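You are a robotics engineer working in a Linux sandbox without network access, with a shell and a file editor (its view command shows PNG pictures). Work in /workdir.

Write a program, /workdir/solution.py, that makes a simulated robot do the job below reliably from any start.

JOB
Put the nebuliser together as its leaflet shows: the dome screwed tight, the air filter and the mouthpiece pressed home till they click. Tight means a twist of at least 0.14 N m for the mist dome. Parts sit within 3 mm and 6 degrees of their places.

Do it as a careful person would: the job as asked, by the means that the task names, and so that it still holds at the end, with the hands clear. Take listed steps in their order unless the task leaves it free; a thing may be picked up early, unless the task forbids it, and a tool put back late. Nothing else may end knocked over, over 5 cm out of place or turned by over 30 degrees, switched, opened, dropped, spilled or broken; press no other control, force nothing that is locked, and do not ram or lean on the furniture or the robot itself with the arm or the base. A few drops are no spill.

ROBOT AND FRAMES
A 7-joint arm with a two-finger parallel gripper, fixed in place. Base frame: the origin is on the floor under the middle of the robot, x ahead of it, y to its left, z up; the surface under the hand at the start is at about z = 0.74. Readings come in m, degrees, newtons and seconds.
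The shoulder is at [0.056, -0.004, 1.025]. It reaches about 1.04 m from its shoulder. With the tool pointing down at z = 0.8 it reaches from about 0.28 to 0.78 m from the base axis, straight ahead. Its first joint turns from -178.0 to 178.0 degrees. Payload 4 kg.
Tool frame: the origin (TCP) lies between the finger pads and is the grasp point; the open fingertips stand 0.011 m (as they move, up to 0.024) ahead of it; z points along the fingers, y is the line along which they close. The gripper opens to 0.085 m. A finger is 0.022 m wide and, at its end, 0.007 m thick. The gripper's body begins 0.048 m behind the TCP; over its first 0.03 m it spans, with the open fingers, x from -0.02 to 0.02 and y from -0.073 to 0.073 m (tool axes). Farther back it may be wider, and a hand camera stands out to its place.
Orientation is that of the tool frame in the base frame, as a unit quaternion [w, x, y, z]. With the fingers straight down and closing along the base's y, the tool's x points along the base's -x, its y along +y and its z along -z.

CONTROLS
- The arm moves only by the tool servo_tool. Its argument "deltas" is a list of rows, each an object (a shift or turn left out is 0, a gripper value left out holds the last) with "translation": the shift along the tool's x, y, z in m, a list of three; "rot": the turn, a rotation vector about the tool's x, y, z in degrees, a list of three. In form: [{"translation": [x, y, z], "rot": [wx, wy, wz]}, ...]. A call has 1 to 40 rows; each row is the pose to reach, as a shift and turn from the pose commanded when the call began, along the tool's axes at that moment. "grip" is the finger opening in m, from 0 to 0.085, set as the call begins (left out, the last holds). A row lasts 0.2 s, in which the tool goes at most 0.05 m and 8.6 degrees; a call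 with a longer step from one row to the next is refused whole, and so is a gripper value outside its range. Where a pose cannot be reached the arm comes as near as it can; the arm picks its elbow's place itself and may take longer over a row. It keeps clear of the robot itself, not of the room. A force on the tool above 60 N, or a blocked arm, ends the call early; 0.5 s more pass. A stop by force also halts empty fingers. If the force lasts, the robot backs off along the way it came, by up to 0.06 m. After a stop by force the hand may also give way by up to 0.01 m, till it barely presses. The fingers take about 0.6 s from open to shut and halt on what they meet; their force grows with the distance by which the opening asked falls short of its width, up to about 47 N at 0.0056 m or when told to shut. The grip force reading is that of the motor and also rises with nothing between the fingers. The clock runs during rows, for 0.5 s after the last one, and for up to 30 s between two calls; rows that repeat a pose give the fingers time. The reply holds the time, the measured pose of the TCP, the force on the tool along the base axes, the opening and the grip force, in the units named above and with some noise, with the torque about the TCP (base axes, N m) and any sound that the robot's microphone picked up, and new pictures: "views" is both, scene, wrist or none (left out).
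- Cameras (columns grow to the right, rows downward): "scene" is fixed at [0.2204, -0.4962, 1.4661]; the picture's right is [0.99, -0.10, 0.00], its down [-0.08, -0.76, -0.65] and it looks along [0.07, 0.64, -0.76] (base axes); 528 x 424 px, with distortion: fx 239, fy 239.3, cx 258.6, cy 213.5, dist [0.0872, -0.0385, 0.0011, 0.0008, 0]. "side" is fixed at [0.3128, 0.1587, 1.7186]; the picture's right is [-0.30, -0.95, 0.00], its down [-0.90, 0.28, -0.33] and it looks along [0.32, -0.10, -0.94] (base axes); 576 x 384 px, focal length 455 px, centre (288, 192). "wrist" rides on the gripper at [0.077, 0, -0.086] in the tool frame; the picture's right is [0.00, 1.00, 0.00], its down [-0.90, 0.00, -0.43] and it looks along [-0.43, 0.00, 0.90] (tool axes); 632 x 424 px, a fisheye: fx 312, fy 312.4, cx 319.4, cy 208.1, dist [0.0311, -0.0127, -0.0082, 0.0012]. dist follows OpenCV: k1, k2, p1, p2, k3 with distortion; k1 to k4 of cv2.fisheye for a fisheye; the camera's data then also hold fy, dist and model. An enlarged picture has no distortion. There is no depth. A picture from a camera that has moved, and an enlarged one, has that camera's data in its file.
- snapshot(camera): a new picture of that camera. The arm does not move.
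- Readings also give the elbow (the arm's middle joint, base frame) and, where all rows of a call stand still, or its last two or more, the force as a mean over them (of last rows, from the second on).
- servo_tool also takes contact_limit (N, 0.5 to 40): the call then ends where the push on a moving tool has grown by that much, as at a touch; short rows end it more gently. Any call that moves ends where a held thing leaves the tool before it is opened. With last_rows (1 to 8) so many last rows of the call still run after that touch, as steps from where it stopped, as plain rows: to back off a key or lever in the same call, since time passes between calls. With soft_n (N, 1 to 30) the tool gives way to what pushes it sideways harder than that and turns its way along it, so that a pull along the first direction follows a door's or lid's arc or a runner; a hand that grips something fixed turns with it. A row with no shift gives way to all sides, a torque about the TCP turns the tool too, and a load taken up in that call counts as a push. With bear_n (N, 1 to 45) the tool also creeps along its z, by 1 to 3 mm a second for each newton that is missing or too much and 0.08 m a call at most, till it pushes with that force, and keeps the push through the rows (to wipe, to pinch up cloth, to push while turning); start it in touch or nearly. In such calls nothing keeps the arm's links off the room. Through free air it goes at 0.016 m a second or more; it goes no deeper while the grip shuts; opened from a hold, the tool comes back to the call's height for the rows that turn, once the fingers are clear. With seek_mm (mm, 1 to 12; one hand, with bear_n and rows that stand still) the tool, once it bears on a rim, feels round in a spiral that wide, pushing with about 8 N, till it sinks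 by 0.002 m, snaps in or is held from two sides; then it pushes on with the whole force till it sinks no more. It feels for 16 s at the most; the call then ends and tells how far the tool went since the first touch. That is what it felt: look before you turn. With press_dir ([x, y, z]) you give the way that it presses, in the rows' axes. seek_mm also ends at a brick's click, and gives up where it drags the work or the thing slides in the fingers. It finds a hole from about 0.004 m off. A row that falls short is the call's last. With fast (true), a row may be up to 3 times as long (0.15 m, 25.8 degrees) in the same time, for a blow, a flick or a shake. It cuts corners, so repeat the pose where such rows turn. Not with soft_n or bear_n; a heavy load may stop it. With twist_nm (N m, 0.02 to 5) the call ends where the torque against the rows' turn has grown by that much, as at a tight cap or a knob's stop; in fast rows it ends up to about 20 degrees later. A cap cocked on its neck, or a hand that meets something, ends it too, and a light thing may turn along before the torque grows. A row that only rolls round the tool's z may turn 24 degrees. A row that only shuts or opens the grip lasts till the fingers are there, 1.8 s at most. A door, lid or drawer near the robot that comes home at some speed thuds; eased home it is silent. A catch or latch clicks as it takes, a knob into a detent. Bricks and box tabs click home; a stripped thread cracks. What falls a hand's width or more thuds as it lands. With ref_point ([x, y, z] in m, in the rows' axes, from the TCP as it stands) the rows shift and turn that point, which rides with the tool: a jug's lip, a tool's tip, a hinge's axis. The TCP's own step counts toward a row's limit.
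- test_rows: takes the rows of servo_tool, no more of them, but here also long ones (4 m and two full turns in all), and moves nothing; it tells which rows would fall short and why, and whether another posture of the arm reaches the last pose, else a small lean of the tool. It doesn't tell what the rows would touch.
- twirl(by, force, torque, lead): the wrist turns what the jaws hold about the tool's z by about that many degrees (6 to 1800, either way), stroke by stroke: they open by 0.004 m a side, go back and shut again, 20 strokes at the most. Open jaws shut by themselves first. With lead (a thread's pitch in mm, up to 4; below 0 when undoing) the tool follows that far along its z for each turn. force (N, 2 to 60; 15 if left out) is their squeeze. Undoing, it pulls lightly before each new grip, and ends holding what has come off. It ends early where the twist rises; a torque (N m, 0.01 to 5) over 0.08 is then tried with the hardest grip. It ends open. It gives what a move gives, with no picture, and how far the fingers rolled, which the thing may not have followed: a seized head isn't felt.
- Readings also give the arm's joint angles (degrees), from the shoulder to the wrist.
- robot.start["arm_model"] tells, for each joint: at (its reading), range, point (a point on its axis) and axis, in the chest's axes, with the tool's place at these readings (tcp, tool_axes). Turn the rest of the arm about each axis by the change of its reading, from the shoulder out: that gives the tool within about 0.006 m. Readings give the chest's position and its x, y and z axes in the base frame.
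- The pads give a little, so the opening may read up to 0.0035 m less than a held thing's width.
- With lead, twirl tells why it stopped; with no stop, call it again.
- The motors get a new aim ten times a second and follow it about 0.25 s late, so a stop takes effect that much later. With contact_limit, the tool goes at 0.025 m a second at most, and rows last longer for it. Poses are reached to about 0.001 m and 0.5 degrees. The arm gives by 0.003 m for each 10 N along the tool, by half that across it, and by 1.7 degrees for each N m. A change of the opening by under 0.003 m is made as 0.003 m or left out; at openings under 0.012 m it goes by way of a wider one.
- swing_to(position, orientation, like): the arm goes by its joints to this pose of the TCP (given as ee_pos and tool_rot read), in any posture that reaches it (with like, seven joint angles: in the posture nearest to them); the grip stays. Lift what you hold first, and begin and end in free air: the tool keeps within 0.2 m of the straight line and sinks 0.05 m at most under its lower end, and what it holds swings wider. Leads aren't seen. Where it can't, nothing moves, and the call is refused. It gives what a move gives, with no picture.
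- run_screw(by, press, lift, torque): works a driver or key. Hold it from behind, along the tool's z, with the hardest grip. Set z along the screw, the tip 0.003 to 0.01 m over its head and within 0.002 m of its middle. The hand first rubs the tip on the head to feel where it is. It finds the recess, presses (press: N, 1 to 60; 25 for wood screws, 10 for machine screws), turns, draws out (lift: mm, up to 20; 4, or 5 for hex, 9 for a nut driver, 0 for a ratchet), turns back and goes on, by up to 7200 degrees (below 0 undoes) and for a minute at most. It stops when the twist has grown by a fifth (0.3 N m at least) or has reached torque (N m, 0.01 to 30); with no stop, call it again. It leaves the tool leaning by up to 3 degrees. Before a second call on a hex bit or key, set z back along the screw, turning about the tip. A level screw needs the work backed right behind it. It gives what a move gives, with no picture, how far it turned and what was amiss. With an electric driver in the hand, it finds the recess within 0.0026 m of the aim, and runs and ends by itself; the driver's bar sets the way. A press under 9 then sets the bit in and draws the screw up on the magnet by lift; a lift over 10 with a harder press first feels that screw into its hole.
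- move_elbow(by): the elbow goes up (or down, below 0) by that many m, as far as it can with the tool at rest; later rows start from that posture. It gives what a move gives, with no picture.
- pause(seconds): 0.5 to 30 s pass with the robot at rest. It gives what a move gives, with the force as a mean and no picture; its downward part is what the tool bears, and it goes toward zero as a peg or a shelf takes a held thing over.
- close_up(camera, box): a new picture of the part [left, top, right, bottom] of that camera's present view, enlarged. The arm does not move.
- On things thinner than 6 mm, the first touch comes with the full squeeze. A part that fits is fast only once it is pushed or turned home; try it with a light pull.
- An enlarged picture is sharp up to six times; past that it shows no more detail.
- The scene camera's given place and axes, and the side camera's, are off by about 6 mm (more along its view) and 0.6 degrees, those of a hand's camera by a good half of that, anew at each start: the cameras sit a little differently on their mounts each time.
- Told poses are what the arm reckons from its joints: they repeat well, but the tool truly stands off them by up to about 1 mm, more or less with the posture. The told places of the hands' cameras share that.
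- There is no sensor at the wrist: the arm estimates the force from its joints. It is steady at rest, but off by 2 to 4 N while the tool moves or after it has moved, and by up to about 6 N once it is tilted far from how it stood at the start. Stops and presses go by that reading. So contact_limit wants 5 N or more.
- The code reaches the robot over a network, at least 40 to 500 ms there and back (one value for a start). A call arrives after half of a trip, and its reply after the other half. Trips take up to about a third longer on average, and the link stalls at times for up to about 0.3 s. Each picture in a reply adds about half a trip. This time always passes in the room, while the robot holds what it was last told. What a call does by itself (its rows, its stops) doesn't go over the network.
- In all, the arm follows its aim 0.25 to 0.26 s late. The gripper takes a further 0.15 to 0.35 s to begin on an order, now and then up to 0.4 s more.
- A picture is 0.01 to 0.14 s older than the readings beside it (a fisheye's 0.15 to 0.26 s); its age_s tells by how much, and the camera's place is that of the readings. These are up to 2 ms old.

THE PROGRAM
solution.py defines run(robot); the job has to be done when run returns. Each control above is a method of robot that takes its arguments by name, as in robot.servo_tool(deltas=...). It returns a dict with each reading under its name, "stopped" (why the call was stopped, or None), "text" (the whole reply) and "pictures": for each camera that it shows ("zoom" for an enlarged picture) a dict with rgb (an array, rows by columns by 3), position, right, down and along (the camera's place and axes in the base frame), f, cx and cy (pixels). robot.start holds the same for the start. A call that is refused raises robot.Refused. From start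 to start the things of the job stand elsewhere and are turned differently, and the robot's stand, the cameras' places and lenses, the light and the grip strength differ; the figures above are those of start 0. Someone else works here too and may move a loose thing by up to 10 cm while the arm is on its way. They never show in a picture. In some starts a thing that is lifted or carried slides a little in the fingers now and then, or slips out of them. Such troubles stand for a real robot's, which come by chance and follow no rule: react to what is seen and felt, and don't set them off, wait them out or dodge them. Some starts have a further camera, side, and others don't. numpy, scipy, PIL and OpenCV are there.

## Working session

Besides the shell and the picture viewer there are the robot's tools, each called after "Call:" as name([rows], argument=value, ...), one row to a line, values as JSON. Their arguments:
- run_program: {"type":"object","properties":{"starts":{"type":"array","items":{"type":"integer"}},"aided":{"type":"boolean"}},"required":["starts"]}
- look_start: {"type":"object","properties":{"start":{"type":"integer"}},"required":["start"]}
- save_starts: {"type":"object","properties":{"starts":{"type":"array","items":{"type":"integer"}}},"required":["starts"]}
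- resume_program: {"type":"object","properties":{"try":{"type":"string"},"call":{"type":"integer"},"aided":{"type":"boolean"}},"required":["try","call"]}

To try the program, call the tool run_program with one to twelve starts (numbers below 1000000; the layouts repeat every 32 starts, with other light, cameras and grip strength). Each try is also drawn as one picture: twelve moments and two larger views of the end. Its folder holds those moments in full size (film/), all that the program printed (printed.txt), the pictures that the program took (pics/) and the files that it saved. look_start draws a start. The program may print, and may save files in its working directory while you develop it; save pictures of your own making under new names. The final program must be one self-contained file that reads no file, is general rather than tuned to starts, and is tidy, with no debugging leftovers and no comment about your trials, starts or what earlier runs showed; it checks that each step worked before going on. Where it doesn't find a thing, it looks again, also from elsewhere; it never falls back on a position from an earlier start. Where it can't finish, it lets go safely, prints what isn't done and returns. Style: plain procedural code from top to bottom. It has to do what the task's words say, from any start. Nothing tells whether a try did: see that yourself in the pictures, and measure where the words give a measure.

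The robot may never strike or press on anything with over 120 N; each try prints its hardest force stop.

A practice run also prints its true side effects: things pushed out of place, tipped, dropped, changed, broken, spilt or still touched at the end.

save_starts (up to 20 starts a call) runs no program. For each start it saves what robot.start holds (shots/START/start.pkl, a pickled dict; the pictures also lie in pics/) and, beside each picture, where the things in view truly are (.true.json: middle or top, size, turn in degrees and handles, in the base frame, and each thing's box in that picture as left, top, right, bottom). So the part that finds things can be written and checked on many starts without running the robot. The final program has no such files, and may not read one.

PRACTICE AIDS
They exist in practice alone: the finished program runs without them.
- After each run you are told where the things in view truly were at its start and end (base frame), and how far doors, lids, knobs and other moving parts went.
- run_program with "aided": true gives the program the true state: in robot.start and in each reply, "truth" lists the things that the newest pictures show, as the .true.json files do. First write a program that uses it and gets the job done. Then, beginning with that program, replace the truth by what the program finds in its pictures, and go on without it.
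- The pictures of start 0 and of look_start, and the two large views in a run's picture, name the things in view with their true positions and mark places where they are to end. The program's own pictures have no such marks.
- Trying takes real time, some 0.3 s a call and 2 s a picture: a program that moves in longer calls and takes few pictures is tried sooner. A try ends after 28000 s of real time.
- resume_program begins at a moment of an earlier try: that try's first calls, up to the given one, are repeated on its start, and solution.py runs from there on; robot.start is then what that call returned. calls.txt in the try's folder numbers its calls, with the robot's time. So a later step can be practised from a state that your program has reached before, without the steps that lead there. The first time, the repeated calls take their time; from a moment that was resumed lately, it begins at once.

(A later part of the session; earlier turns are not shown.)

```bash
cd /workdir; cat src/a_shapes.py; cat src/c_plan.py
```

```text
"""Assemble the nebuliser: air filter, medicine cup, mist baffle, mist dome, mouthpiece.

Things are found by fitting their outlines to close-ups of the hand camera. Grasps and
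paths are chosen against a height map of all that was found. Poses are 4 x 4 matrices in
the base frame; shapes are written in mm, all else is in m and degrees.
"""
import cv2
import numpy as np
from scipy.spatial.transform import Rotation

MM = 0.001
X, Y, Z = np.eye(3)


# ---------------------------------------------------------------- geometry

def shift(vector):
    pose = np.eye(4)
    pose[:3, 3] = vector
    return pose


def turn(rotation_vector):
    pose = np.eye(4)
    pose[:3, :3] = Rotation.from_rotvec(rotation_vector, degrees=True).as_matrix()
    return pose


def turn_of(pose):
    return Rotation.from_matrix(pose[..., :3, :3]).as_rotvec(degrees=True)


def place(pose, points):
    """The points under a pose, or under each of a stack of poses."""
    if pose.ndim == 2:
        return points @ pose[:3, :3].T + pose[:3, 3]
    return points @ pose[:, :3, :3].transpose(0, 2, 1) + pose[:, None, :3, 3]


def unit(vectors):
    return vectors / (np.linalg.norm(vectors, axis=-1, keepdims=True) + 1e-12)


def angle(a, b):
    return np.degrees(np.arccos(np.clip((unit(a) * unit(b)).sum(-1), -1, 1)))


def turn_onto(a, b):
    """The smallest turn that takes direction a to direction b."""
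    return turn(unit(np.cross(a, b) + 1e-9 * Y) * angle(a, b))


def span(low, high, step):
    return np.linspace(low, high, int(np.ceil(abs(high - low) / step)) + 1)


def grid(*axes):
    return np.stack(np.meshgrid(*axes, indexing="ij"), -1).reshape(-1, len(axes))


inverse = np.linalg.inv


# ---------------------------------------------------------------- shapes

def lathe(profile, colours, rims, frame=np.eye(4)):
    """A turned piece: (radius, height) points, a colour letter for each stretch between
    them, and the points that show as a rim."""
    piece = {"cones": [], "edges": [], "skin": [], "paint": []}
    for (r0, z0), (r1, z1), colour in zip(profile, profile[1:], colours):
        piece["cones"].append((frame, np.array([r0, z0, r1, z1]) * MM))
        count = int(np.hypot(r1 - r0, z1 - z0) / 3) + 1
        for share in (np.arange(count) + 0.5) / count:
            points = place(frame, ring(r0 + (r1 - r0) * share, z0 + (z1 - z0) * share, 3)[1:] * MM)
            piece["skin"] += list(points)
            piece["paint"] += [colour] * len(points)
    for index in rims:
        points = place(frame, ring(*profile[index], 1.5) * MM)
        piece["edges"] += list(zip(points, points[1:]))
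    return piece


def ring(radius, height, step):
    around = span(0, 2 * np.pi, step / max(radius, step))
    return np.c_[radius * np.cos(around), radius * np.sin(around), height + 0 * around]


def lines(corners, step=2):
    """Sharp edges that run from corner to corner."""
    corners = np.array(corners, float)
    edges = []
    for a, b in zip(corners, corners[1:]):
        points = (a + (b - a) * span(0, 1, step / np.linalg.norm(b - a))[:, None]) * MM
        edges += list(zip(points, points[1:]))
    return {"edges": edges}


def rectangle(x0, x1, y0, y1, height):
    return [(x0, y0, height), (x1, y0, height), (x1, y1, height), (x0, y1, height), (x0, y0, height)]


def patch(points, colour):
    return {"skin": list(points * MM), "paint": [colour] * len(points)}


def shape(*pieces, **facts):
    def gather(key):
        return [item for piece in pieces for item in piece.get(key, [])]

    edges = np.array(gather("edges"))
    skin = np.array(gather("skin")).reshape(-1, 3)
    hull = np.r_[skin, edges[:, 0]]
    return dict(facts, edge=edges.mean(1), tangent=unit(edges[:, 1] - edges[:, 0]), skin=skin, hull=hull,
                paint=np.array(gather("paint")), middle=(hull.min(0) + hull.max(0)) / 2,
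                size=np.linalg.norm(np.ptp(hull, axis=0)) / 2,
                frames=np.array([frame for frame, _ in gather("cones")]).reshape(-1, 4, 4),
                cones=np.array([cone for _, cone in gather("cones")]).reshape(-1, 4))


def leaning(polar, heading=0):
    """A direction so many degrees off the z axis."""
    return (turn(Z * heading) @ turn(Y * polar))[:3, 2]


def bend(degrees):
    """The frame on the mouthpiece's centre line so far round its bend."""
    return shift(np.array([0, -13.7, 28.15]) * MM) @ turn(X * degrees) @ shift(Y * 13.7 * MM)


def casing_outline():
    corners = [ring(16, 70, 2.1)[quarter * 12:quarter * 12 + 13] + (79 * x, 49 * y, 0)
               for quarter, (x, y) in enumerate([(1, 1), (-1, 1), (-1, -1), (1, -1)])]
    return np.concatenate(corners + [corners[0][:1]])


def on_board(points):
    """Points of the leaflet's page, which leans back from its foot."""
    return place(turn(X * 60), np.array(points, float)) + (0, 0, 4)


COLLAR = np.array([-40, 5, 0]) * MM
PORT = np.array([58, 26, 0]) * MM
CASING = np.array([[(-96, -56, 0), (96, 56, 70)], [(-86, -66, 0), (86, 66, 70)]]) * MM

SHAPES = {
    "nebuliser": shape(
        lines(casing_outline()), lines(rectangle(27, 77, -47, -17, 70)),
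        lathe([(26, 70), (26, 82), (22.3, 82), (22.3, 60)], "---", [1, 2], shift(COLLAR)),
        lathe([(10.5, 70)], "", [0], shift(PORT)),
        patch(grid(span(-84, 84, 3), span(-63, 63, 3), [70]), "-"),
        patch(grid(span(-93, 93, 3), span(-54, 54, 3), [70]), "-"),
        patch(casing_outline() * (1, 1, 0), "-"),
        rests=[Z], round=False),
    "leaflet": shape(
        lines(on_board(rectangle(-210, 210, 0, 297, 0)), 6),
        patch(on_board(grid(span(-210, 210, 3), span(0, 297, 4), [0])), "-"),
        patch(grid(span(-210, 210, 3), span(150, 200, 3), [262]), "-"), patch(np.zeros((1, 3)), "-"),
        rests=[Z], round=False),
    "peg": shape(
        lines(rectangle(-35, 35, -35, 35, 12)),
        lathe([(8.4, 12), (8.4, 23), (7.9, 23.7), (0, 24)], "ooo", [0, 2]),
        patch(grid(span(-34, 34, 3), span(-34, 34, 3), [12]), "o"), patch(np.zeros((1, 3)), "-"),
        rests=[Z], round=False),
    "air filter": shape(
        lathe([(0, 0), (8.6, 0), (9.8, 1.2), (9.8, 14), (13.6, 14), (13.6, 26.3), (12.8, 27.7), (0, 28)],
              "---bbbb", [1, 4, 6]),
        rests=[Z, X, leaning(75.6), -Z], round=True),
    "medicine cup": shape(
        lathe([(0, 0), (14.8, 0), (20.6, 26), (25, 26), (25, 28), (21, 28), (21, 40), (18.3, 40),
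               (12.5, 2), (0, 2)], "-ggggggg-", [1, 3, 4, 6, 7]),
        rests=[Z, leaning(68.6), -Z], round=True),
    "mist baffle": shape(
        lathe([(0, 0), (16, 0), (18.6, 7), (22, 7), (22, 9), (15, 9), (11, 9), (6.4, 9), (6.4, 26.8),
               (5.8, 27.9), (0, 28.3)], "yyyyy-yyyy", [1, 3, 4, 5, 6, 9]),
        rests=[Z, leaning(130)], round=True),
    "mist dome": shape(
        lathe([(26.2, 16), (26.2, 0), (29.4, 0), (29.4, 16), (29, 16), (29, 51.5), (26.2, 51.5), (13.5, 65),
               (9.6, 65), (9.6, 80.5), (8.4, 82), (0, 82)], "bbb--------", [1, 2, 3, 5, 6, 7, 8, 10]),
        rests=[Z, X], round=True),
    "mouthpiece": shape(
        lathe([(0, 17), (9.7, 17), (9.7, 0), (12.9, 0), (12.9, 20), (11.5, 20), (11.5, 29.5)],
              "--wwww", [2, 3, 4]),
        *[lathe([(11.5, -2.6), (11.5, 2.6)], "w", [], bend(degrees)) for degrees in (11.75, 23.5, 35.25)],
        lathe([(11.5, -1.4), (11.5, 21), (12.6, 21), (12.6, 24.4), (8.5, 24.4), (8.5, 8), (0, 8)],
              "wwww--", [2, 3, 4], bend(47)),
        rests=[Z, leaning(96), leaning(96, 180)], round=False),
}


def fingertips(opening):
    """How far the fingertips stand ahead of the TCP."""
    return np.sqrt(0.05715 ** 2 - (opening / 2 - 0.006) ** 2) - 0.03367


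def finger_boxes(opening):
    """Both fingers as boxes (lower and upper corner) in the tool frame."""
    boxes = np.array([[(-11, 0, -37.5), (11, 8, 0)], [(-13, 6, -30), (13, 15, -18)],
                      [(-14, 6, -40), (14, 23, -30)], [(-20, 1, -58), (20, 31, -40)]]) * MM
    boxes = boxes + (0, opening / 2, fingertips(opening))
    return np.r_[boxes, np.sort(boxes * (1, -1, 1), axis=1)]


def pad_edges(opening):
    """The edges of the finger pads that the hand camera sees."""
    pieces = []
    for side in (1, -1):
        edges = [[(11, 1.53, -36), (11, 1.53, -6)], [(11, 6.57, -36), (11, 6.57, -6)],
                 [(11, 1.8, -37.36), (11, 6.3, -37.36)], [(9.57, 0.5, -1.43), (9.57, 6, -1.43)],
                 [(-11, 0, -36), (-11, 0, -6)], [(-10, 0, -37.36), (10, 0, -37.36)]]
        for edge in edges:
            corners = np.add(edge, (0, opening / 2 / MM, fingertips(opening) / MM))
            pieces.append(lines(corners * (1, side, 1), 1))
    return shape(*pieces)


# ---------------------------------------------------------------- planning

SHOULDER = np.array([0.057, 0, 1.025])
DOWN = np.diag([1.0, -1, -1, 1])
CELL = 2 * MM
MAP_CORNER = np.array([0.1, -0.8])
MAP_SIZE = (500, 750)
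GAPS = (8 * MM, 4 * MM)


def end_to_end(degrees):
    """The hold across both ends of the mouthpiece, closing along this tangent of its bend."""
    frame = bend(degrees) @ turn(Y * 90) @ turn(Z * 90)
    hull = place(inverse(frame), SHAPES["mouthpiece"]["hull"])
    ends = hull[[hull[:, 1].argmin(), hull[:, 1].argmax()]]
    return frame @ shift(ends.mean(0)), -5, 5, np.ptp(ends[:, 1]) / MM, 180, 4 + abs(degrees - 23.5) / 10


# Where the pads may close: a frame, the stretch of its z axis and the width there (mm),
# the step of the turns round that axis, and a cost. Only a part's first hold bears a press.
HOLDS = {
    "air filter": [(np.eye(4), 14, 27, 27.2, 15, 0), (np.eye(4), 0, 14, 19.6, 15, 2)],
    "medicine cup": [(np.eye(4), 28, 40, 42, 15, 0)],
    "mist baffle": [(np.eye(4), 9, 27, 12.8, 15, 0), (np.eye(4), 7, 9, 44, 15, 3)],
    "mist dome": [(np.eye(4), 0, 51, 58.6, 15, 0), (np.eye(4), 65, 81, 19.2, 15, 2)],
    "mouthpiece": [(np.eye(4), 0, 20, 25.8, 15, 0), (bend(47), 0, 24, 24.6, 15, 0.5),
                   *[end_to_end(23.5 + degrees) for degrees in (-14, -7, 0, 7, 14)]],
}


def solid(boxes, step):
    """Points on the faces of boxes."""
    faces = []
    for low, high in boxes:
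        points = grid(*[span(a, b, step) for a, b in zip(low, high)])
        faces.append(points[(np.isclose(points, low) | np.isclose(points, high)).any(1)])
    return np.concatenate(faces)


BODY = np.concatenate([solid([[(-20, -70, -90), (20, 70, -48)], [(56, -21, -107), (98, 21, -65)],
                              [(30, -46, -175), (72, 46, -135)]], 14),
                       *[ring(41 if z > -135 else 47, z, 15) for z in span(-64, -360, 16)]]) * MM


def fingers(width, gap):
    """Points on the fingers as they close by gap a side onto a width."""
    boxes = finger_boxes(width)
    boxes[:4, 1, 1] += gap
    boxes[4:, 0, 1] -= gap
    return np.r_[solid(boxes[[0, 4]], 5.5 * MM), solid(np.delete(boxes, [0, 4], 0), 9 * MM)]


def cells(points):
    index = ((points[..., :2] - MAP_CORNER) / CELL).astype(int)
    return index[..., 0].clip(0, MAP_SIZE[0] - 1), index[..., 1].clip(0, MAP_SIZE[1] - 1)


def map_heights(without=None):
    """Height maps of all known things, grown by margins (mm). Beyond the surveyed part of
    the table everything counts as tall."""
    heights = np.full(MAP_SIZE, TABLE + 0.27, np.float32)
    (x0, x1), (y0, y1) = cells(np.array([(0, -0.7), (1.04, 0.52)]))
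    heights[x0:x1, y0:y1] = TABLE
    for name, pose in world["poses"].items():
        if name != without:
            points = place(pose, SHAPES[name]["hull"])
            np.maximum.at(heights, cells(points), points[:, 2])
    world["heights"] = {margin: cv2.dilate(heights, disc(margin + 1)) for margin in (2, 6, 12, 26)}


def clearance(tools, points, margin):
    """For each tool pose, the least height of its points over the map."""
    lowest = [np.zeros(0)]
    for start in range(0, len(tools), 200):
        placed = place(tools[start:start + 200], points)
        lowest.append((placed[..., 2] - world["heights"][margin][cells(placed)]).min(1))
    return np.concatenate(lowest)


def tightness(tools, width, back):
    """For open fingers going in to each pose from so far back: 0 with room to spare,
    1 with little room, 2 with none."""
    levels = np.full(len(tools), 2)
    chosen = np.arange(len(tools))
    for level, finger_margin, body_margin in ((1, 2, 6), (0, 6, 12)):
        for points, margin, over in ((fingers(width, GAPS[level]), finger_margin, 1.5 * MM),
                                     (BODY, body_margin, body_margin * MM)):
            for share in (0, 0.5, 1):
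                chosen = chosen[clearance(tools[chosen], points - Z * share * back, margin) > over]
        levels[chosen] = level
    return levels


def arm_at(tools):
    """Wrist and elbow for tool poses, with the elbow as high as it goes."""
    wrist = tools[..., :3, 3] - 0.3095 * tools[..., :3, 2]
    reach = wrist - SHOULDER
    length = np.linalg.norm(reach, axis=-1, keepdims=True)
    cosine = np.clip((0.3143 ** 2 + length ** 2 - 0.4208 ** 2) / (2 * 0.3143 * length), -1, 1)
    under = np.cross(unit(np.cross(Z, reach)), unit(reach))
    return wrist, wrist - 0.3143 * (unit(reach) * cosine + under * np.sqrt(1 - cosine ** 2))


def awkwardness(tools):
    """How near the arm comes to the ends of its joints; 10 and more is too near, or too low."""
    wrist, elbow = arm_at(tools)
    length, side = np.linalg.norm(wrist - SHOULDER, axis=-1), unit(np.cross(Z, wrist - SHOULDER))
    hinge, bent = np.cross(wrist - elbow, tools[..., :3, 2]), angle(wrist - elbow, tools[..., :3, 2])
    strains = np.array([(length - 0.62) / 0.105, (0.36 - length) / 0.11, (bent - 85) / 27, (35 - bent) / 25,
                        (angle(hinge, side) - 60) / 70, (angle(hinge, -tools[..., :3, 1]) - 40) / 120,
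                        (28 - angle(elbow - SHOULDER, Z)) / 29])
    forearm = np.array([wrist + share * (elbow - wrist) + aside * side
                        for share in (0.2, 0.35, 0.5) for aside in (-0.04, 0, 0.04)])
    low = (forearm[..., 2] < world["heights"][26][cells(forearm)] + 0.06).any(0)
    return (np.maximum(strains, 0) ** 2).sum(0) + 10 * (strains > 1).sum(0) + 10 * low


def tilt_of(tools):
    return angle(tools[..., :3, 2], -Z)


def load_of(name, grasp):
    return place(inverse(grasp), SHAPES[name]["hull"][::5])


def way_back(name, grasp, width):
    """How far back from a grasp the fingertips are clear of the whole part."""
    return max(fingertips(width) - load_of(name, grasp)[:, 2].min() + 20 * MM, 45 * MM)


def raised(tools, opening, load=np.zeros((0, 3))):
    """The tool poses, lifted so that the hand passes well over everything, and the load
    does even if it slides down."""
    tools = np.array(tools)
    lift = 22 * MM - clearance(tools, np.r_[BODY, solid(finger_boxes(opening), 20 * MM)], 26)
    if len(load):
        lift = np.maximum(lift, 34 * MM - clearance(tools, load, 26))
    tools[:, 2, 3] += np.maximum(lift, 0)
    return tools


def route(start, end, opening, load=np.zeros((0, 3))):
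    """Tool poses from start to end: straight up, over all that stands between, straight down."""
    ends = []
    for tool in (start, end):
        lean = turn_onto(-Z, tool[:3, 2])
        ends.append(np.r_[tool[:3, 3], turn_of(lean), turn_of(inverse(lean) @ tool @ DOWN)[2]])
    options = []
    for winding in (-360, 0, 360):
        change = ends[1] - ends[0] + np.eye(7)[6] * winding
        steps = max(np.linalg.norm(change[:3]) / 0.025, np.linalg.norm(change[3:]) / 6, 1)
        tools = np.array([shift(between[:3]) @ turn(between[3:6]) @ turn(Z * between[6]) @ DOWN
                          for between in ends[0] + np.outer(span(0, 1, 1 / steps), change)])
        options.append((-awkwardness(tools).max() - steps / 20, tools))
    tools = raised(best_first(options)[0][1], opening, load)
    heights = tools[:, 2, 3]
    tools[:, 2, 3] = np.minimum(np.maximum.accumulate(heights), np.maximum.accumulate(heights[::-1])[::-1])
    return np.array([start, tools[0], *tools, tools[-1], end])


def grasps(name, pose, aim, hold):
    """The ways of taking a part by one hold that suit both its pose and the aim, as (cost, grasp)."""
    frame, low, high, width, spin_step, hold_cost = hold
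    tip = fingertips(width * MM)
    corners = np.concatenate([grid(*box.T) for box in finger_boxes(width * MM + 2 * GAPS[0])])
    corners += Z * (tip - corners[:, 2].max())
    spots = grid(span(-20, 20, 2), [0], span(-36, 16, 1.5)) * MM + Z * tip
    stretch = np.outer(span(low, high, 1) - (low + high) / 2, Z) * MM
    middle = frame @ shift(Z * MM * (low + high) / 2)
    spins = np.array([middle @ turn(Z * spin) for spin in range(0, 360, spin_step)])
    found = []
    for lean, centred in [(lean, centred) for lean in range(-180, 180, 5) for centred in spins @ turn(Y * lean) @ DOWN]:
        ends = np.array([pose, aim["poses"][0]]) @ centred
        tilts = tilt_of(ends)
        if tilts[0] > 70 or tilts[1] > aim["steepest"] or abs(ends[0, 2, 1]) > 0.5 or awkwardness(ends[0]) > 10:
            continue
        line = place(DOWN @ turn(Y * -lean), stretch) + spots[:, None] - Z * tip
        on_pad = (np.abs(line[..., 0]) < 9.6 * MM) & (np.abs(line[..., 2] + 18.5 * MM) < 17 * MM)
        cover = on_pad.sum(1) / min(len(stretch), 22)
        off_centre = (line[..., 0] * on_pad).sum(1) / np.maximum(on_pad.sum(1), 1) / (8 * MM)
        costs = (hold_cost + 3 * np.maximum(1 - cover, 0) + off_centre ** 2 + ((tilts / 55) ** 2).sum()
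                 + 8 * ends[0, 2, 1] ** 2 + ((spots[:, 2] - tip + 14 * MM) / (40 * MM)) ** 2)
        hull = place(inverse(centred), SHAPES[name]["hull"][::2])
        fits = (cover > 0.35) & (hull[:, 2].min() + spots[:, 2] > -44 * MM)
        for end, floor in zip(ends, (TABLE, aim["floor"])):
            fits &= place(end, corners)[:, 2].min() - spots @ end[2, :3] > floor + 2 * MM
        chosen = np.flatnonzero(fits)
        x, _, z = (hull[np.abs(hull[:, 1]) > (width / 2 + 0.4) * MM, None] + spots[chosen]).T
        struck = (np.abs(x) < 13 * MM) & (z < tip + 1.5 * MM) | (np.abs(x) < 22 * MM) & (z < tip - 38 * MM)
        chosen = chosen[~struck.any(1)]
        chosen = chosen[np.argsort(costs[chosen])]
        _, firsts = np.unique(spots[chosen] // (4 * MM), axis=0, return_index=True)
        found += [(costs[index], centred @ shift(-spots[index])) for index in chosen[np.sort(firsts)[:5]]]
    return sorted(found, key=lambda option: option[0])[:1200]


def placings(name, aim, options, width):
    """For (cost, grasp) options, the best pairs with the aim's poses, as (cost, grasp, pose, gap)."""
    tools = aim["poses"] @ np.array([grasp for _, grasp in options])[:, None]
    strain = awkwardness(tools) + awkwardness(shift(Z * 0.05) @ tools)
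    costs = np.array([cost for cost, _ in options])[:, None] + aim["costs"] + strain / 2
    order = np.argsort(costs, axis=None)
    order = order[strain.flat[order] < 10][:2000]
    back = max(way_back(name, grasp, width) for _, grasp in options)
    found = []
    for start in range(0, len(order), 200):
        rows, columns = np.unravel_index(order[start:start + 200], costs.shape)
        for row, column, level in zip(rows, columns, tightness(tools[rows, columns], width, back)):
            if level < 2:
                found.append((costs[row, column] + level, options[row][1], aim["poses"][column], GAPS[level]))
        if len(found) > 100:
            break
    return sorted(found, key=lambda item: item[0])


def moves(name, pose, aim):
    """Ways to bring a part from its pose to the aim, best first, as (cost, pose, grasp, width, end pose).
    A round part that stands can be laid down toward any side."""
    laid_down = SHAPES[name]["round"] and abs(pose[2, 2]) > 0.95 > abs(aim["poses"][0, 2, 2])
    found = []
    for pose in [pose @ turn(Z * spin) for spin in range(0, 360, 20 if laid_down else 360)]:
        for hold in aim["holds"]:
            width = hold[3] * MM
            options = grasps(name, pose, aim, hold)
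            if not options:
                continue
            tools = pose @ np.array([grasp for _, grasp in options])
            back = max(way_back(name, grasp, width) for _, grasp in options)
            strain = awkwardness(tools) + awkwardness(tools @ shift(-Z * back))
            levels = np.full(len(tools), 2)
            levels[strain < 10] = tightness(tools[strain < 10], width, back)
            options = [(cost + effort / 2 + 1.5 * level, grasp)
                       for (cost, grasp), effort, level in zip(options, strain, levels) if level < 2]
            if options:
                options = sorted(options, key=lambda option: option[0])[:150]
                found += [(cost, pose, grasp, width, end)
                          for cost, grasp, end, _ in placings(name, aim, options, width)]
    return sorted(found, key=lambda item: item[0])


def table_aim(name, up):
    """The aim of putting a part on a bare place of the table with this side up."""
    thing = SHAPES[name]
    bare = (world["plain"] & (world["heights"][2] < TABLE + MM)).astype(np.uint8)
    room = cv2.distanceTransform(bare, cv2.DIST_L2, 5) * CELL
    spots = grid(span(0.35, 0.75, 0.01), span(-0.4, 0.4, 0.01))
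    needed = np.linalg.norm(place(resting(thing, up, 0, Z, TABLE), thing["hull"])[:, :2], axis=1).max() + 0.012
    spots = spots[(room[cells(spots)] > needed) & (np.abs(np.linalg.norm(spots, axis=1) - 0.58) < 0.13)]
    poses, costs = [], []
    for _ in range(8):
        if len(spots):
            spot = spots[room[cells(spots)].argmax()]
            for heading in range(0, 360, 15):
                pose = resting(thing, up, heading, spot, TABLE)
                # The next grasp is easiest if a part lies across the arm's reach, or stands as on its seat.
                radial = abs(pose[:2, 2] @ unit(spot))
                turned = 0 if thing["round"] else pose[2, 2] * angle(pose[:3, 0], world["poses"]["nebuliser"][:3, 0])
                poses.append(pose)
                costs.append(max(needed + 0.05 - room[cells(spot)], 0) * 40 + 8 * radial ** 2 + max(turned, 0) / 90)
            spots = spots[np.linalg.norm(spots - spot, axis=1) > 0.06]
    return {"poses": np.array(poses), "costs": np.array(costs), "holds": HOLDS[name], "floor": TABLE,
            "steepest": 75, "home": False}


def viewpoints(spot, taken):
    """Tool poses from which to look closely at a spot, best first, apart from the views taken."""
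    sight = leaning(-13)
    tools, sights, costs = [], [], []
    for heading, lean, roll, distance in grid(range(0, 360, 45), (0, 15, 30, 45), (-70, 0, 70), (0.24, 0.32)):
        tool = (turn_onto(X, spot * (1, 1, 0)) @ turn(Z * heading) @ turn(Y * lean)
                @ turn(Z * (roll - heading)) @ DOWN)
        sights.append(tool[:3, :3] @ sight)
        tools.append(shift(spot - place(tool, MOUNT[:3, 3] + distance * sight)) @ tool)
        costs.append(distance * 10 + (angle(sights[-1], -Z) / 30) ** 2 + abs(roll) / 200)
    tools, sights = np.array(tools), np.array(sights)
    rays = spot - sights[:, None] * span(0.04, 0.2, 0.01)[:, None]
    costs += awkwardness(tools) + 3 * (rays[..., 2] < world["heights"][12][cells(rays)]).any(1)
    costs += 20 * (raised(tools, 0.085)[:, 2, 3] > tools[:, 2, 3])
    for view in taken:
        costs += np.maximum(30 - angle(sights, spot - camera(view)[:3, 3]), 0) / 4
    return tools[np.argsort(costs)[:12]]
```

```bash
cd /workdir; cat src/b_vision.py
```

```text
# ---------------------------------------------------------------- vision

MOUNT = shift((0.077, 0, -0.0857)) @ turn(Y * -25.5) @ turn(Z * 90)
HUES = {"b": (-0.48, 0.39), "g": (-0.45, -0.23), "y": (0.26, -0.85), "o": (0.24, -0.31), "w": (0, 0.01)}

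TABLE = 0.74

world = {}


def make_view(picture, tool_place, opening):
    """A close-up with its edge slopes and the pose of the tool when it was taken."""
    told = np.c_[picture["right"], picture["down"], picture["along"]]
    tool = shift(tool_place)
    tool[:3, :3] = Rotation.from_matrix(told @ MOUNT[:3, :3].T).as_matrix()
    return softened({"light": np.log(picture["rgb"].astype(np.float32) + 8), "tool": tool, "opening": opening,
                     "f": picture["f"], "centre": np.array([picture["cx"], picture["cy"]])}, 1)


def softened(view, blur):
    light = cv2.GaussianBlur(view["light"], (0, 0), blur)
    return dict(view, light=light, du=cv2.Sobel(light, -1, 1, 0, scale=blur / 8),
                dv=cv2.Sobel(light, -1, 0, 1, scale=blur / 8))


def camera(view):
    return view["tool"] @ world["mount"]


def project(view, points):
    seen = place(inverse(camera(view)), points)
    return seen[:, :2] / np.maximum(seen[:, 2:], 1e-3) * view["f"] + view["centre"]


def disc(size):
    return cv2.getStructuringElement(cv2.MORPH_ELLIPSE, (size, size))


def sample(image, pixels):
    pixels = pixels.astype(np.float32)
    return cv2.remap(image, pixels[..., 0], pixels[..., 1], cv2.INTER_LINEAR)


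def hidden(thing, points, eye):
    """Which points of a shape the shape itself hides from the eye (in its own frame)."""
    frames = inverse(thing["frames"])
    x, y, z = place(frames, points).T
    dx, dy, dz = (unit(eye - points) @ frames[:, :3, :3].transpose(0, 2, 1)).T
    r0, z0, r1, z1 = thing["cones"].T
    flare = (r1 - r0) / (z1 - z0 + 1e-6)
    radius, growth = r0 + flare * (z - z0), flare * dz
    a, b, c = dx * dx + dy * dy - growth ** 2, x * dx + y * dy - radius * growth, x * x + y * y - radius ** 2
    root = np.sqrt(np.maximum(b * b - a * c, 0))
    covered = np.zeros(len(points), bool)
    for distance in ((root - b) / a, (-root - b) / a):
        share = (z + distance * dz - z0) / (z1 - z0 + 1e-6)
        covered |= ((root > 0) & (distance > 1.5 * MM) & (share > 0) & (share < 1)).any(1)
    return covered


def behind(boxes, frame, points, eye):
    """Which points these boxes, given in a frame, hide from the eye."""
    start = place(inverse(frame), points)[:, None, None]
    passes = np.sort((boxes - start) / (place(inverse(frame), eye) - start + 1e-9), axis=2)
    return (np.maximum(passes[:, :, 0].max(2), 0) < passes[:, :, 1].min(2)).any(1)


def in_sight(view, thing, points):
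    """Which points of a thing are in the picture and not behind a finger or another thing."""
    pixels = project(view, points)
    shown = (pixels > 2).all(1) & (pixels < np.array(view["light"].shape[1::-1]) - 3).all(1)
    if "shape" in view:
        return shown
    eye = camera(view)[:3, 3]
    shown &= ~behind(finger_boxes(view["opening"] + 2 * MM), view["tool"], points, eye)
    for name, pose in world["poses"].items():
        other = SHAPES[name]
        if other is thing or name == "leaflet" or not (np.abs(points - pose[:3, 3]) < 0.2).all(1).any():
            continue
        if name == "nebuliser":
            shown &= ~behind(CASING, pose, points, eye)
        shown &= ~hidden(other, place(inverse(pose), points), place(inverse(pose), eye))
    return shown


def outline(thing, pose, eye):
    """Points and directions of the rims and silhouettes that show from the eye."""
    eye = place(inverse(pose), eye)
    points, tangents = [thing["edge"]], [thing["tangent"]]
    for frame, (r0, z0, r1, z1) in zip(thing["frames"], thing["cones"]):
        if z1 - z0 < MM:
            continue
        x, y, z = place(inverse(frame), eye)
        grazing = (r0 + (r1 - r0) * (z - z0) / (z1 - z0)) / np.hypot(x, y)
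        if abs(grazing) < 1:
            count = int((z1 - z0) / 1.5 / MM) + 1
            for around in np.arctan2(y, x) + np.arccos(grazing) * np.array([1, -1]):
                a, b = place(frame, np.array([r0, r1])[:, None] * (np.cos(around), np.sin(around), 0)
                             + np.outer([z0, z1], Z))
                points.append(a + np.outer((np.arange(count) + 0.5) / count, b - a))
                tangents.append(np.tile(unit(b - a), (count, 1)))
    points, tangents = np.concatenate(points), np.concatenate(tangents)
    shown = ~hidden(thing, points, eye)
    return place(pose, points[shown]), tangents[shown] @ pose[:3, :3].T


def painted(thing, pose, eye):
    """Some points of known colour that show from the eye, and their colour letters."""
    chosen = np.flatnonzero(thing["paint"] != "-")
    chosen = chosen[::len(chosen) // 100 + 1]
    chosen = chosen[~hidden(thing, thing["skin"][chosen], place(inverse(pose), eye))]
    return place(pose, thing["skin"][chosen]), thing["paint"][chosen]


def likeness(light, colour):
    """From 0 to 1, how near pixels are to a colour, with the table taken as grey."""
    light = light - world["grey"]
    hue = light[..., [0, 2]] - light[..., 1:2]
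    wanted = np.array(HUES[colour], np.float32)
    depth = np.clip(hue @ wanted / (wanted @ wanted), 0.75, 2)
    miss = ((hue - depth[..., None] * wanted) ** 2).sum(-1)
    return np.exp(-miss / 0.04) * np.clip((light.max(-1) + 1.3) / 0.5, 0, 1)


def edge_strength(view, pixels, normals):
    """The picture's slope across each normal, where it runs that way, at rows of pixels."""
    du, dv = sample(view["du"], pixels), sample(view["dv"], pixels)
    nu, nv = normals[:, :1, None], normals[:, 1:, None]
    across = np.linalg.norm(du * nu + dv * nv, axis=2)
    return across, across > 2.5 * np.linalg.norm(du * nv - dv * nu, axis=2)


def nearest_edges(view, points, tangents, reach):
    """For outline points: the direction that moves each across its edge in the picture,
    how far that way the best edge lies, and how clear that edge is."""
    lens = camera(view)
    pixels = project(view, points)
    normals = unit(project(view, points + 0.1 * MM * tangents) - pixels)[:, ::-1] * (1, -1)
    pixel = np.median(place(inverse(lens), points)[:, 2]) / view["f"]
    reach = max(reach / pixel, 1.5)
    steps = np.arange(-int(reach) - 1, int(reach) + 1.1, 0.5)
    slope, aligned = edge_strength(view, pixels[:, None] + normals[:, None] * steps[:, None], normals)
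    before, here, after = slope[:, :-2], slope[:, 1:-1], slope[:, 2:]
    clear = (here >= before) & (here > after) & aligned[:, 1:-1] & (here > 0.008)
    clear = clear * here / (here + 0.02)
    best = np.arange(len(points)), (clear * np.exp(-(steps[1:-1] / reach) ** 2)).argmax(1)
    fine = 0.25 * (before - after) / np.minimum(before - 2 * here + after, -1e-9)
    ways = np.c_[normals, -(normals * (pixels - view["centre"])).sum(1) / view["f"]] @ lens[:3, :3].T
    return ways, (steps[1:-1][best[1]] + np.clip(fine[best], -0.5, 0.5)) * pixel, clear[best]


def votes_for(view, thing, pose, moves):
    """How well the outline lies on the picture's edges after each of these shifts."""
    points, tangents = (values[::3] for values in outline(thing, pose, camera(view)[:3, 3]))
    normals = unit(project(view, points + 0.1 * MM * tangents) - project(view, points))[:, ::-1] * (1, -1)
    pixels = project(view, (points[:, None] + moves).reshape(-1, 3)).reshape(len(points), -1, 2)
    slope, aligned = edge_strength(view, pixels, normals)
    return (aligned * slope / (slope + 0.02)).mean(0)


def slide(view, thing, pose, reach):
    """The pose moved level to where its outline lies best."""
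    steps = np.linspace(-reach, reach, 31)
    moves = grid(steps, steps, [0])
    votes = votes_for(view, thing, pose, moves).reshape(31, 31)
    return shift(moves[cv2.GaussianBlur(votes, (0, 0), 1).argmax()]) @ pose


def fit(views, thing, pose, slack, reach=3 * MM, floor=None, axes=np.eye(3), prior=None):
    """Fit a shape's pose to views. slack says how far it may shift (mm) and turn (degrees)
    from the prior along the axes; with floor its lowest point stays at that height."""
    prior = pose if prior is None else prior
    stiffness = np.kron(np.eye(2), axes.T) / np.r_[np.multiply(slack[:3], MM), np.radians(slack[3:])][:, None]
    for reach in np.geomspace(reach, 0.5 * MM, 6):
        pivot = place(pose, thing["middle"])
        rows, gaps, weights = [np.zeros((0, 6))], [[]], [[]]
        for view in views:
            points, tangents = outline(view.get("shape", thing), pose, camera(view)[:3, 3])
            shown = in_sight(view, thing, points)
            if shown.any():
                ways, gap, clear = nearest_edges(view, points[shown], tangents[shown], reach)
                rows.append(np.c_[ways, np.cross(points[shown] - pivot, ways)])
                gaps.append(gap)
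                weights.append(clear)
        rows, gaps, weights = map(np.concatenate, (rows, gaps, weights))
        ties = stiffness
        strain = stiffness @ np.r_[place(prior, thing["middle"]) - pivot,
                                   np.radians(turn_of(prior @ inverse(pose)))]
        if floor is not None:
            hull = place(pose, thing["hull"])
            foot = hull[hull[:, 2] < hull[:, 2].min() + 0.5 * MM].mean(0)
            ties = np.r_[ties, [np.r_[Z, np.cross(foot - pivot, Z)] / (0.2 * MM)]]
            strain = np.r_[strain, (floor - hull[:, 2].min()) / (0.2 * MM)]
        step = np.zeros(6)
        for softness in (1, 0.5, 0.3, 0.3):
            trust = weights / (1 + ((gaps - rows @ step) / (softness * reach)) ** 2) / (0.6 * MM) ** 2
            step = np.linalg.solve((rows.T * trust) @ rows + ties.T @ ties,
                                   (rows.T * trust) @ gaps + ties.T @ strain)
        pose = shift(pivot + step[:3]) @ turn(np.degrees(step[3:])) @ shift(-pivot) @ pose
    return pose


def agreement(view, thing, pose):
    """From 0 to 1, how well a view shows the shape in this pose, in outline and in colour."""
    eye = camera(view)[:3, 3]
    points, tangents = outline(thing, pose, eye)
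    shown = in_sight(view, thing, points)
    if shown.sum() < 20:
        return 0.0
    _, _, clear = nearest_edges(view, points[shown], tangents[shown], 0.4 * MM)
    score = np.minimum(clear * 2, 1).sum() / max(shown.sum(), 0.5 * len(points))
    points, colours = painted(thing, pose, eye)
    shown = in_sight(view, thing, points)
    if shown.any():
        light = sample(view["light"], project(view, points[shown])[None])[0]
        alike = np.concatenate([likeness(light[colours[shown] == colour], colour) for colour in set(colours)])
        score *= min((alike.sum() + 3) / (len(alike) + 3) / 0.6, 1)
    return float(score)


def resting(thing, up, heading, spot, floor):
    """The pose with the shape's direction up pointing upward and its middle over the spot."""
    pose = turn(Z * heading) @ turn_onto(up, Z)
    middle = place(pose, thing["middle"])
    return shift((*(spot[:2] - middle[:2]), floor - place(pose, thing["hull"])[:, 2].min())) @ pose


def settle(views, thing, pose, floor, reach=3 * MM):
    """Fit a thing that rests at this height."""
    standing = abs(pose[2, 2]) > 0.9999
    lean = 1e-4 if standing else 4 if thing["round"] else 15
    return fit(views, thing, pose, (20, 20, 20, lean, lean, 30), reach, floor)


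def plan_view(view, centre, count, cell, height):
    """The view as it falls on a level square of count x count cells, and where it does."""
    steps = (np.arange(count) - count // 2) * cell
    points = grid(centre[0] + steps, centre[1] + steps, [height])
    pixels = project(view, points).reshape(count, count, 2)
    blur = 0.4 * np.linalg.norm(pixels[count // 2 + 1, count // 2] - pixels[count // 2, count // 2])
    light = sample(cv2.GaussianBlur(view["light"], (0, 0), max(blur, 0.1)), pixels)
    return light, pixels


def uncovered(view, names):
    """A mask of the pixels that neither the fingers nor these things cover."""
    mask = np.zeros(view["light"].shape[:2], np.uint8)
    mask[4:-4, 4:-4] = 1
    solids = [place(view["tool"], grid(*box.T)) for box in finger_boxes(view["opening"])]
    for name in names:
        points = place(world["poses"][name], SHAPES[name]["hull"][::7])
        solids.append(np.r_[points, points * (1, 1, 0) + Z * TABLE])
    for points in solids:
        cv2.fillConvexPoly(mask, cv2.convexHull(project(view, points).clip(-9999, 9999).astype(np.int32)), 0)
    return mask


def best_first(scored):
    return sorted(scored, key=lambda item: -item[0])


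def guesses(view, name, ups, centre, radius, floor, covered):
    """Rough poses of a thing that rests within radius of centre with one of these sides up."""
    thing = SHAPES[name]
    cell = max(2 * MM, thing["size"] / 40)
    margin = int(1.6 * thing["size"] / cell) + 2
    count = 2 * int(radius / cell) + 1
    height = floor + thing["middle"][2]
    light, pixels = plan_view(view, centre, 2 * (count + 2 * margin) - 1, cell / 2, height)
    free = sample(uncovered(view, covered).astype(np.float32), pixels)
    dx, dy = (cv2.Sobel(light, -1, *order, scale=1 / 8) for order in ((0, 1), (1, 0)))
    maps = {}
    for sector in range(8):
        c, s = np.cos(sector * np.pi / 8), np.sin(sector * np.pi / 8)
        slope = np.maximum(np.linalg.norm(dy * c - dx * s, axis=2) - 2 * np.linalg.norm(dx * c + dy * s, axis=2), 0)
        maps[sector] = cv2.dilate((free * slope / (slope + 0.03)).astype(np.float32), np.ones((3, 3)))
    clutter = cv2.blur(np.mean(list(maps.values()), 0), (5, 5))
    maps = {sector: strength - clutter for sector, strength in maps.items()}
    maps.update({colour: 0.5 * free * likeness(light, colour) for colour in set(thing["paint"]) - {"-"}})
    if "w" in maps:
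        maps["w"] *= np.minimum(cv2.morphologyEx(light.mean(2), cv2.MORPH_TOPHAT, disc(31)) / 0.15, 1)
    maps = {key: cv2.blur(value.astype(np.float32), (3, 3))[::2, ::2].copy() for key, value in maps.items()}

    eye = camera(view)[:3, 3]

    def flatten(points):
        flat = eye[:2] + (points[:, :2] - eye[:2]) * (eye[2] - height) / (eye[2] - points[:, 2:])
        return (flat - centre[:2]) / cell

    peaks = []
    for up in ups:
        step = 360 if thing["round"] and abs(up[2]) > 0.99 else min(15, int(0.7 / thing["size"]))
        tried = []
        for heading in range(0, 360, step):
            pose = resting(thing, up, heading, centre, floor)
            points, tangents = (values[::2] for values in outline(thing, pose, eye))
            along = flatten(points + MM * tangents) - flatten(points)
            sectors = np.round(np.arctan2(along[:, 1], along[:, 0]) * 8 / np.pi).astype(int) % 8
            votes = np.zeros((count, count), np.float32)
            for points, keys in ((points, sectors), painted(thing, pose, eye)):
                cells = np.round(flatten(points)).astype(int).clip(-margin, margin) + margin
                for (i, j), key in zip(cells, keys):
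                    votes += maps[key][i:i + count, j:j + count] / np.float32(len(keys))
            offset = (np.array(np.unravel_index(votes.argmax(), votes.shape)) - count // 2) * cell
            tried.append((votes.max(), shift((*offset, 0)) @ pose))
        peaks += best_first(tried)[:3]
    return [slide(view, thing, pose, 3 * cell) for _, pose in best_first(peaks)[:14]]


def aligned_on(view, thing, pose):
    """The view, shifted by the little that the arm may be off, to show a thing at this pose."""
    seen = fit([view], thing, pose, (0.4, 0.4, 0.4, 1e-4, 1e-4, 1e-4), 2.5 * MM)
    return dict(view, tool=pose @ inverse(seen) @ view["tool"])


def score(views, name, pose):
    thing = SHAPES[name]
    return np.mean([agreement(aligned_on(view, thing, pose) if len(views) > 1 else view, thing, pose)
                    for view in views])


def search(views, name, centre, radius, floor):
    """Look for a thing at rest on a floor within radius of centre. Gives (score, pose), best first."""
    thing = SHAPES[name]
    covered = [other for other in ("leaflet", "nebuliser") if other in world["poses"] and other != name]
    found = []
    for view in views:
        for pose in guesses(view, name, thing["rests"], centre, radius, floor, covered if floor == TABLE else []):
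            pose = settle(views, thing, pose, floor, 4 * MM)
            found.append((score(views, name, pose), pose))
    found = best_first(found)
    poses = [settle(views, thing, pose, floor) for _, pose in found[:3]]
    return best_first(found + [(score(views, name, pose), pose) for pose in poses])


def search_askew(views, name, centre, top):
    """Look near centre for a part that leans any way, at any height up to top."""
    thing = SHAPES[name]
    ups = [leaning(polar, heading) for polar in range(0, 181, 15 if thing["round"] else 30)
           for heading in ([0] if thing["round"] else span(0, 360, 30 / (np.sin(np.radians(polar)) + 0.01))[1:])]
    found = []
    for view, other in zip(views, views[::-1]):
        eye, soft = camera(view)[:3, 3], softened(other, 2)
        for floor in TABLE + np.arange(0, top - TABLE + 0.015, 0.03):
            spot = eye + (centre - eye) * (floor + thing["middle"][2] - eye[2]) / (centre[2] - eye[2])
            for pose in guesses(view, name, ups, spot, 0.04, floor, []):
                depths = np.outer(span(-20, 20, 1) * MM, unit(place(pose, thing["middle"]) - eye))
                pose = shift(depths[votes_for(soft, thing, pose, depths).argmax()]) @ pose
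                pose = fit(views, thing, pose, (10, 10, 10, 15, 15, 15), 4 * MM)
                found.append((score(views, name, pose), pose))
    poses = [fit(views, thing, pose, (10, 10, 10, 15, 15, 15)) for _, pose in best_first(found)[:4]]
    return best_first([(score(views, name, pose), pose) for pose in poses])


def search_leaflet(view):
    """The leaflet stands at the back of the table and faces the robot. Gives (score, pose)."""
    leaflet = SHAPES["leaflet"]
    soft = softened(view, 3)
    moves = grid(span(0.55, 1.0, 0.006), span(-0.25, 0.25, 0.006), [TABLE])
    peaks = []
    for heading in span(-120, -60, 2.5):
        pose = shift((0.8, 0, 0)) @ turn(Z * heading)
        votes = votes_for(soft, leaflet, shift(Z * TABLE) @ pose, moves - (0.8, 0, TABLE))
        peaks.append((votes.max(), shift(moves[votes.argmax()]) @ turn(Z * heading)))
    pose = settle([view], leaflet, max(peaks, key=lambda peak: peak[0])[1], TABLE, 8 * MM)
    return max(peak[0] for peak in peaks), pose


def plain_table(views):
    """A map of the cells in which some view shows bare table."""
    points = grid(*[corner + (np.arange(count) + 0.5) * CELL for corner, count in zip(MAP_CORNER, MAP_SIZE)],
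                  [TABLE])
    plain = np.zeros(MAP_SIZE, bool)
    for view in views:
        soft = softened(view, 2)
        smooth = np.hypot(soft["du"], soft["dv"]).max(2) < 0.03
        bare = smooth & (likeness(soft["light"], "w") > 0.4) & (uncovered(view, []) > 0)
        plain |= sample(bare.astype(np.float32), project(view, points).reshape(*MAP_SIZE, 2)) > 0.9
    return plain


def calibrate(views):
    """Find where the hand camera truly sits, from close-ups of the finger pads."""
    world["mount"] = MOUNT
    views = [dict(view, tool=np.eye(4), shape=pad_edges(view["opening"])) for view in views]
    moves = grid(span(-7, 7, 0.5), span(-7, 7, 0.5), span(-12, 12, 1)) @ MOUNT[:3, :3].T * MM
    votes = sum(votes_for(view, view["shape"], np.eye(4), moves) for view in views)
    error = fit(views, views[0]["shape"], shift(moves[votes.argmax()]), (9, 9, 9, 0.25, 0.25, 0.25), MM)
    world["mount"] = inverse(error) @ MOUNT
```

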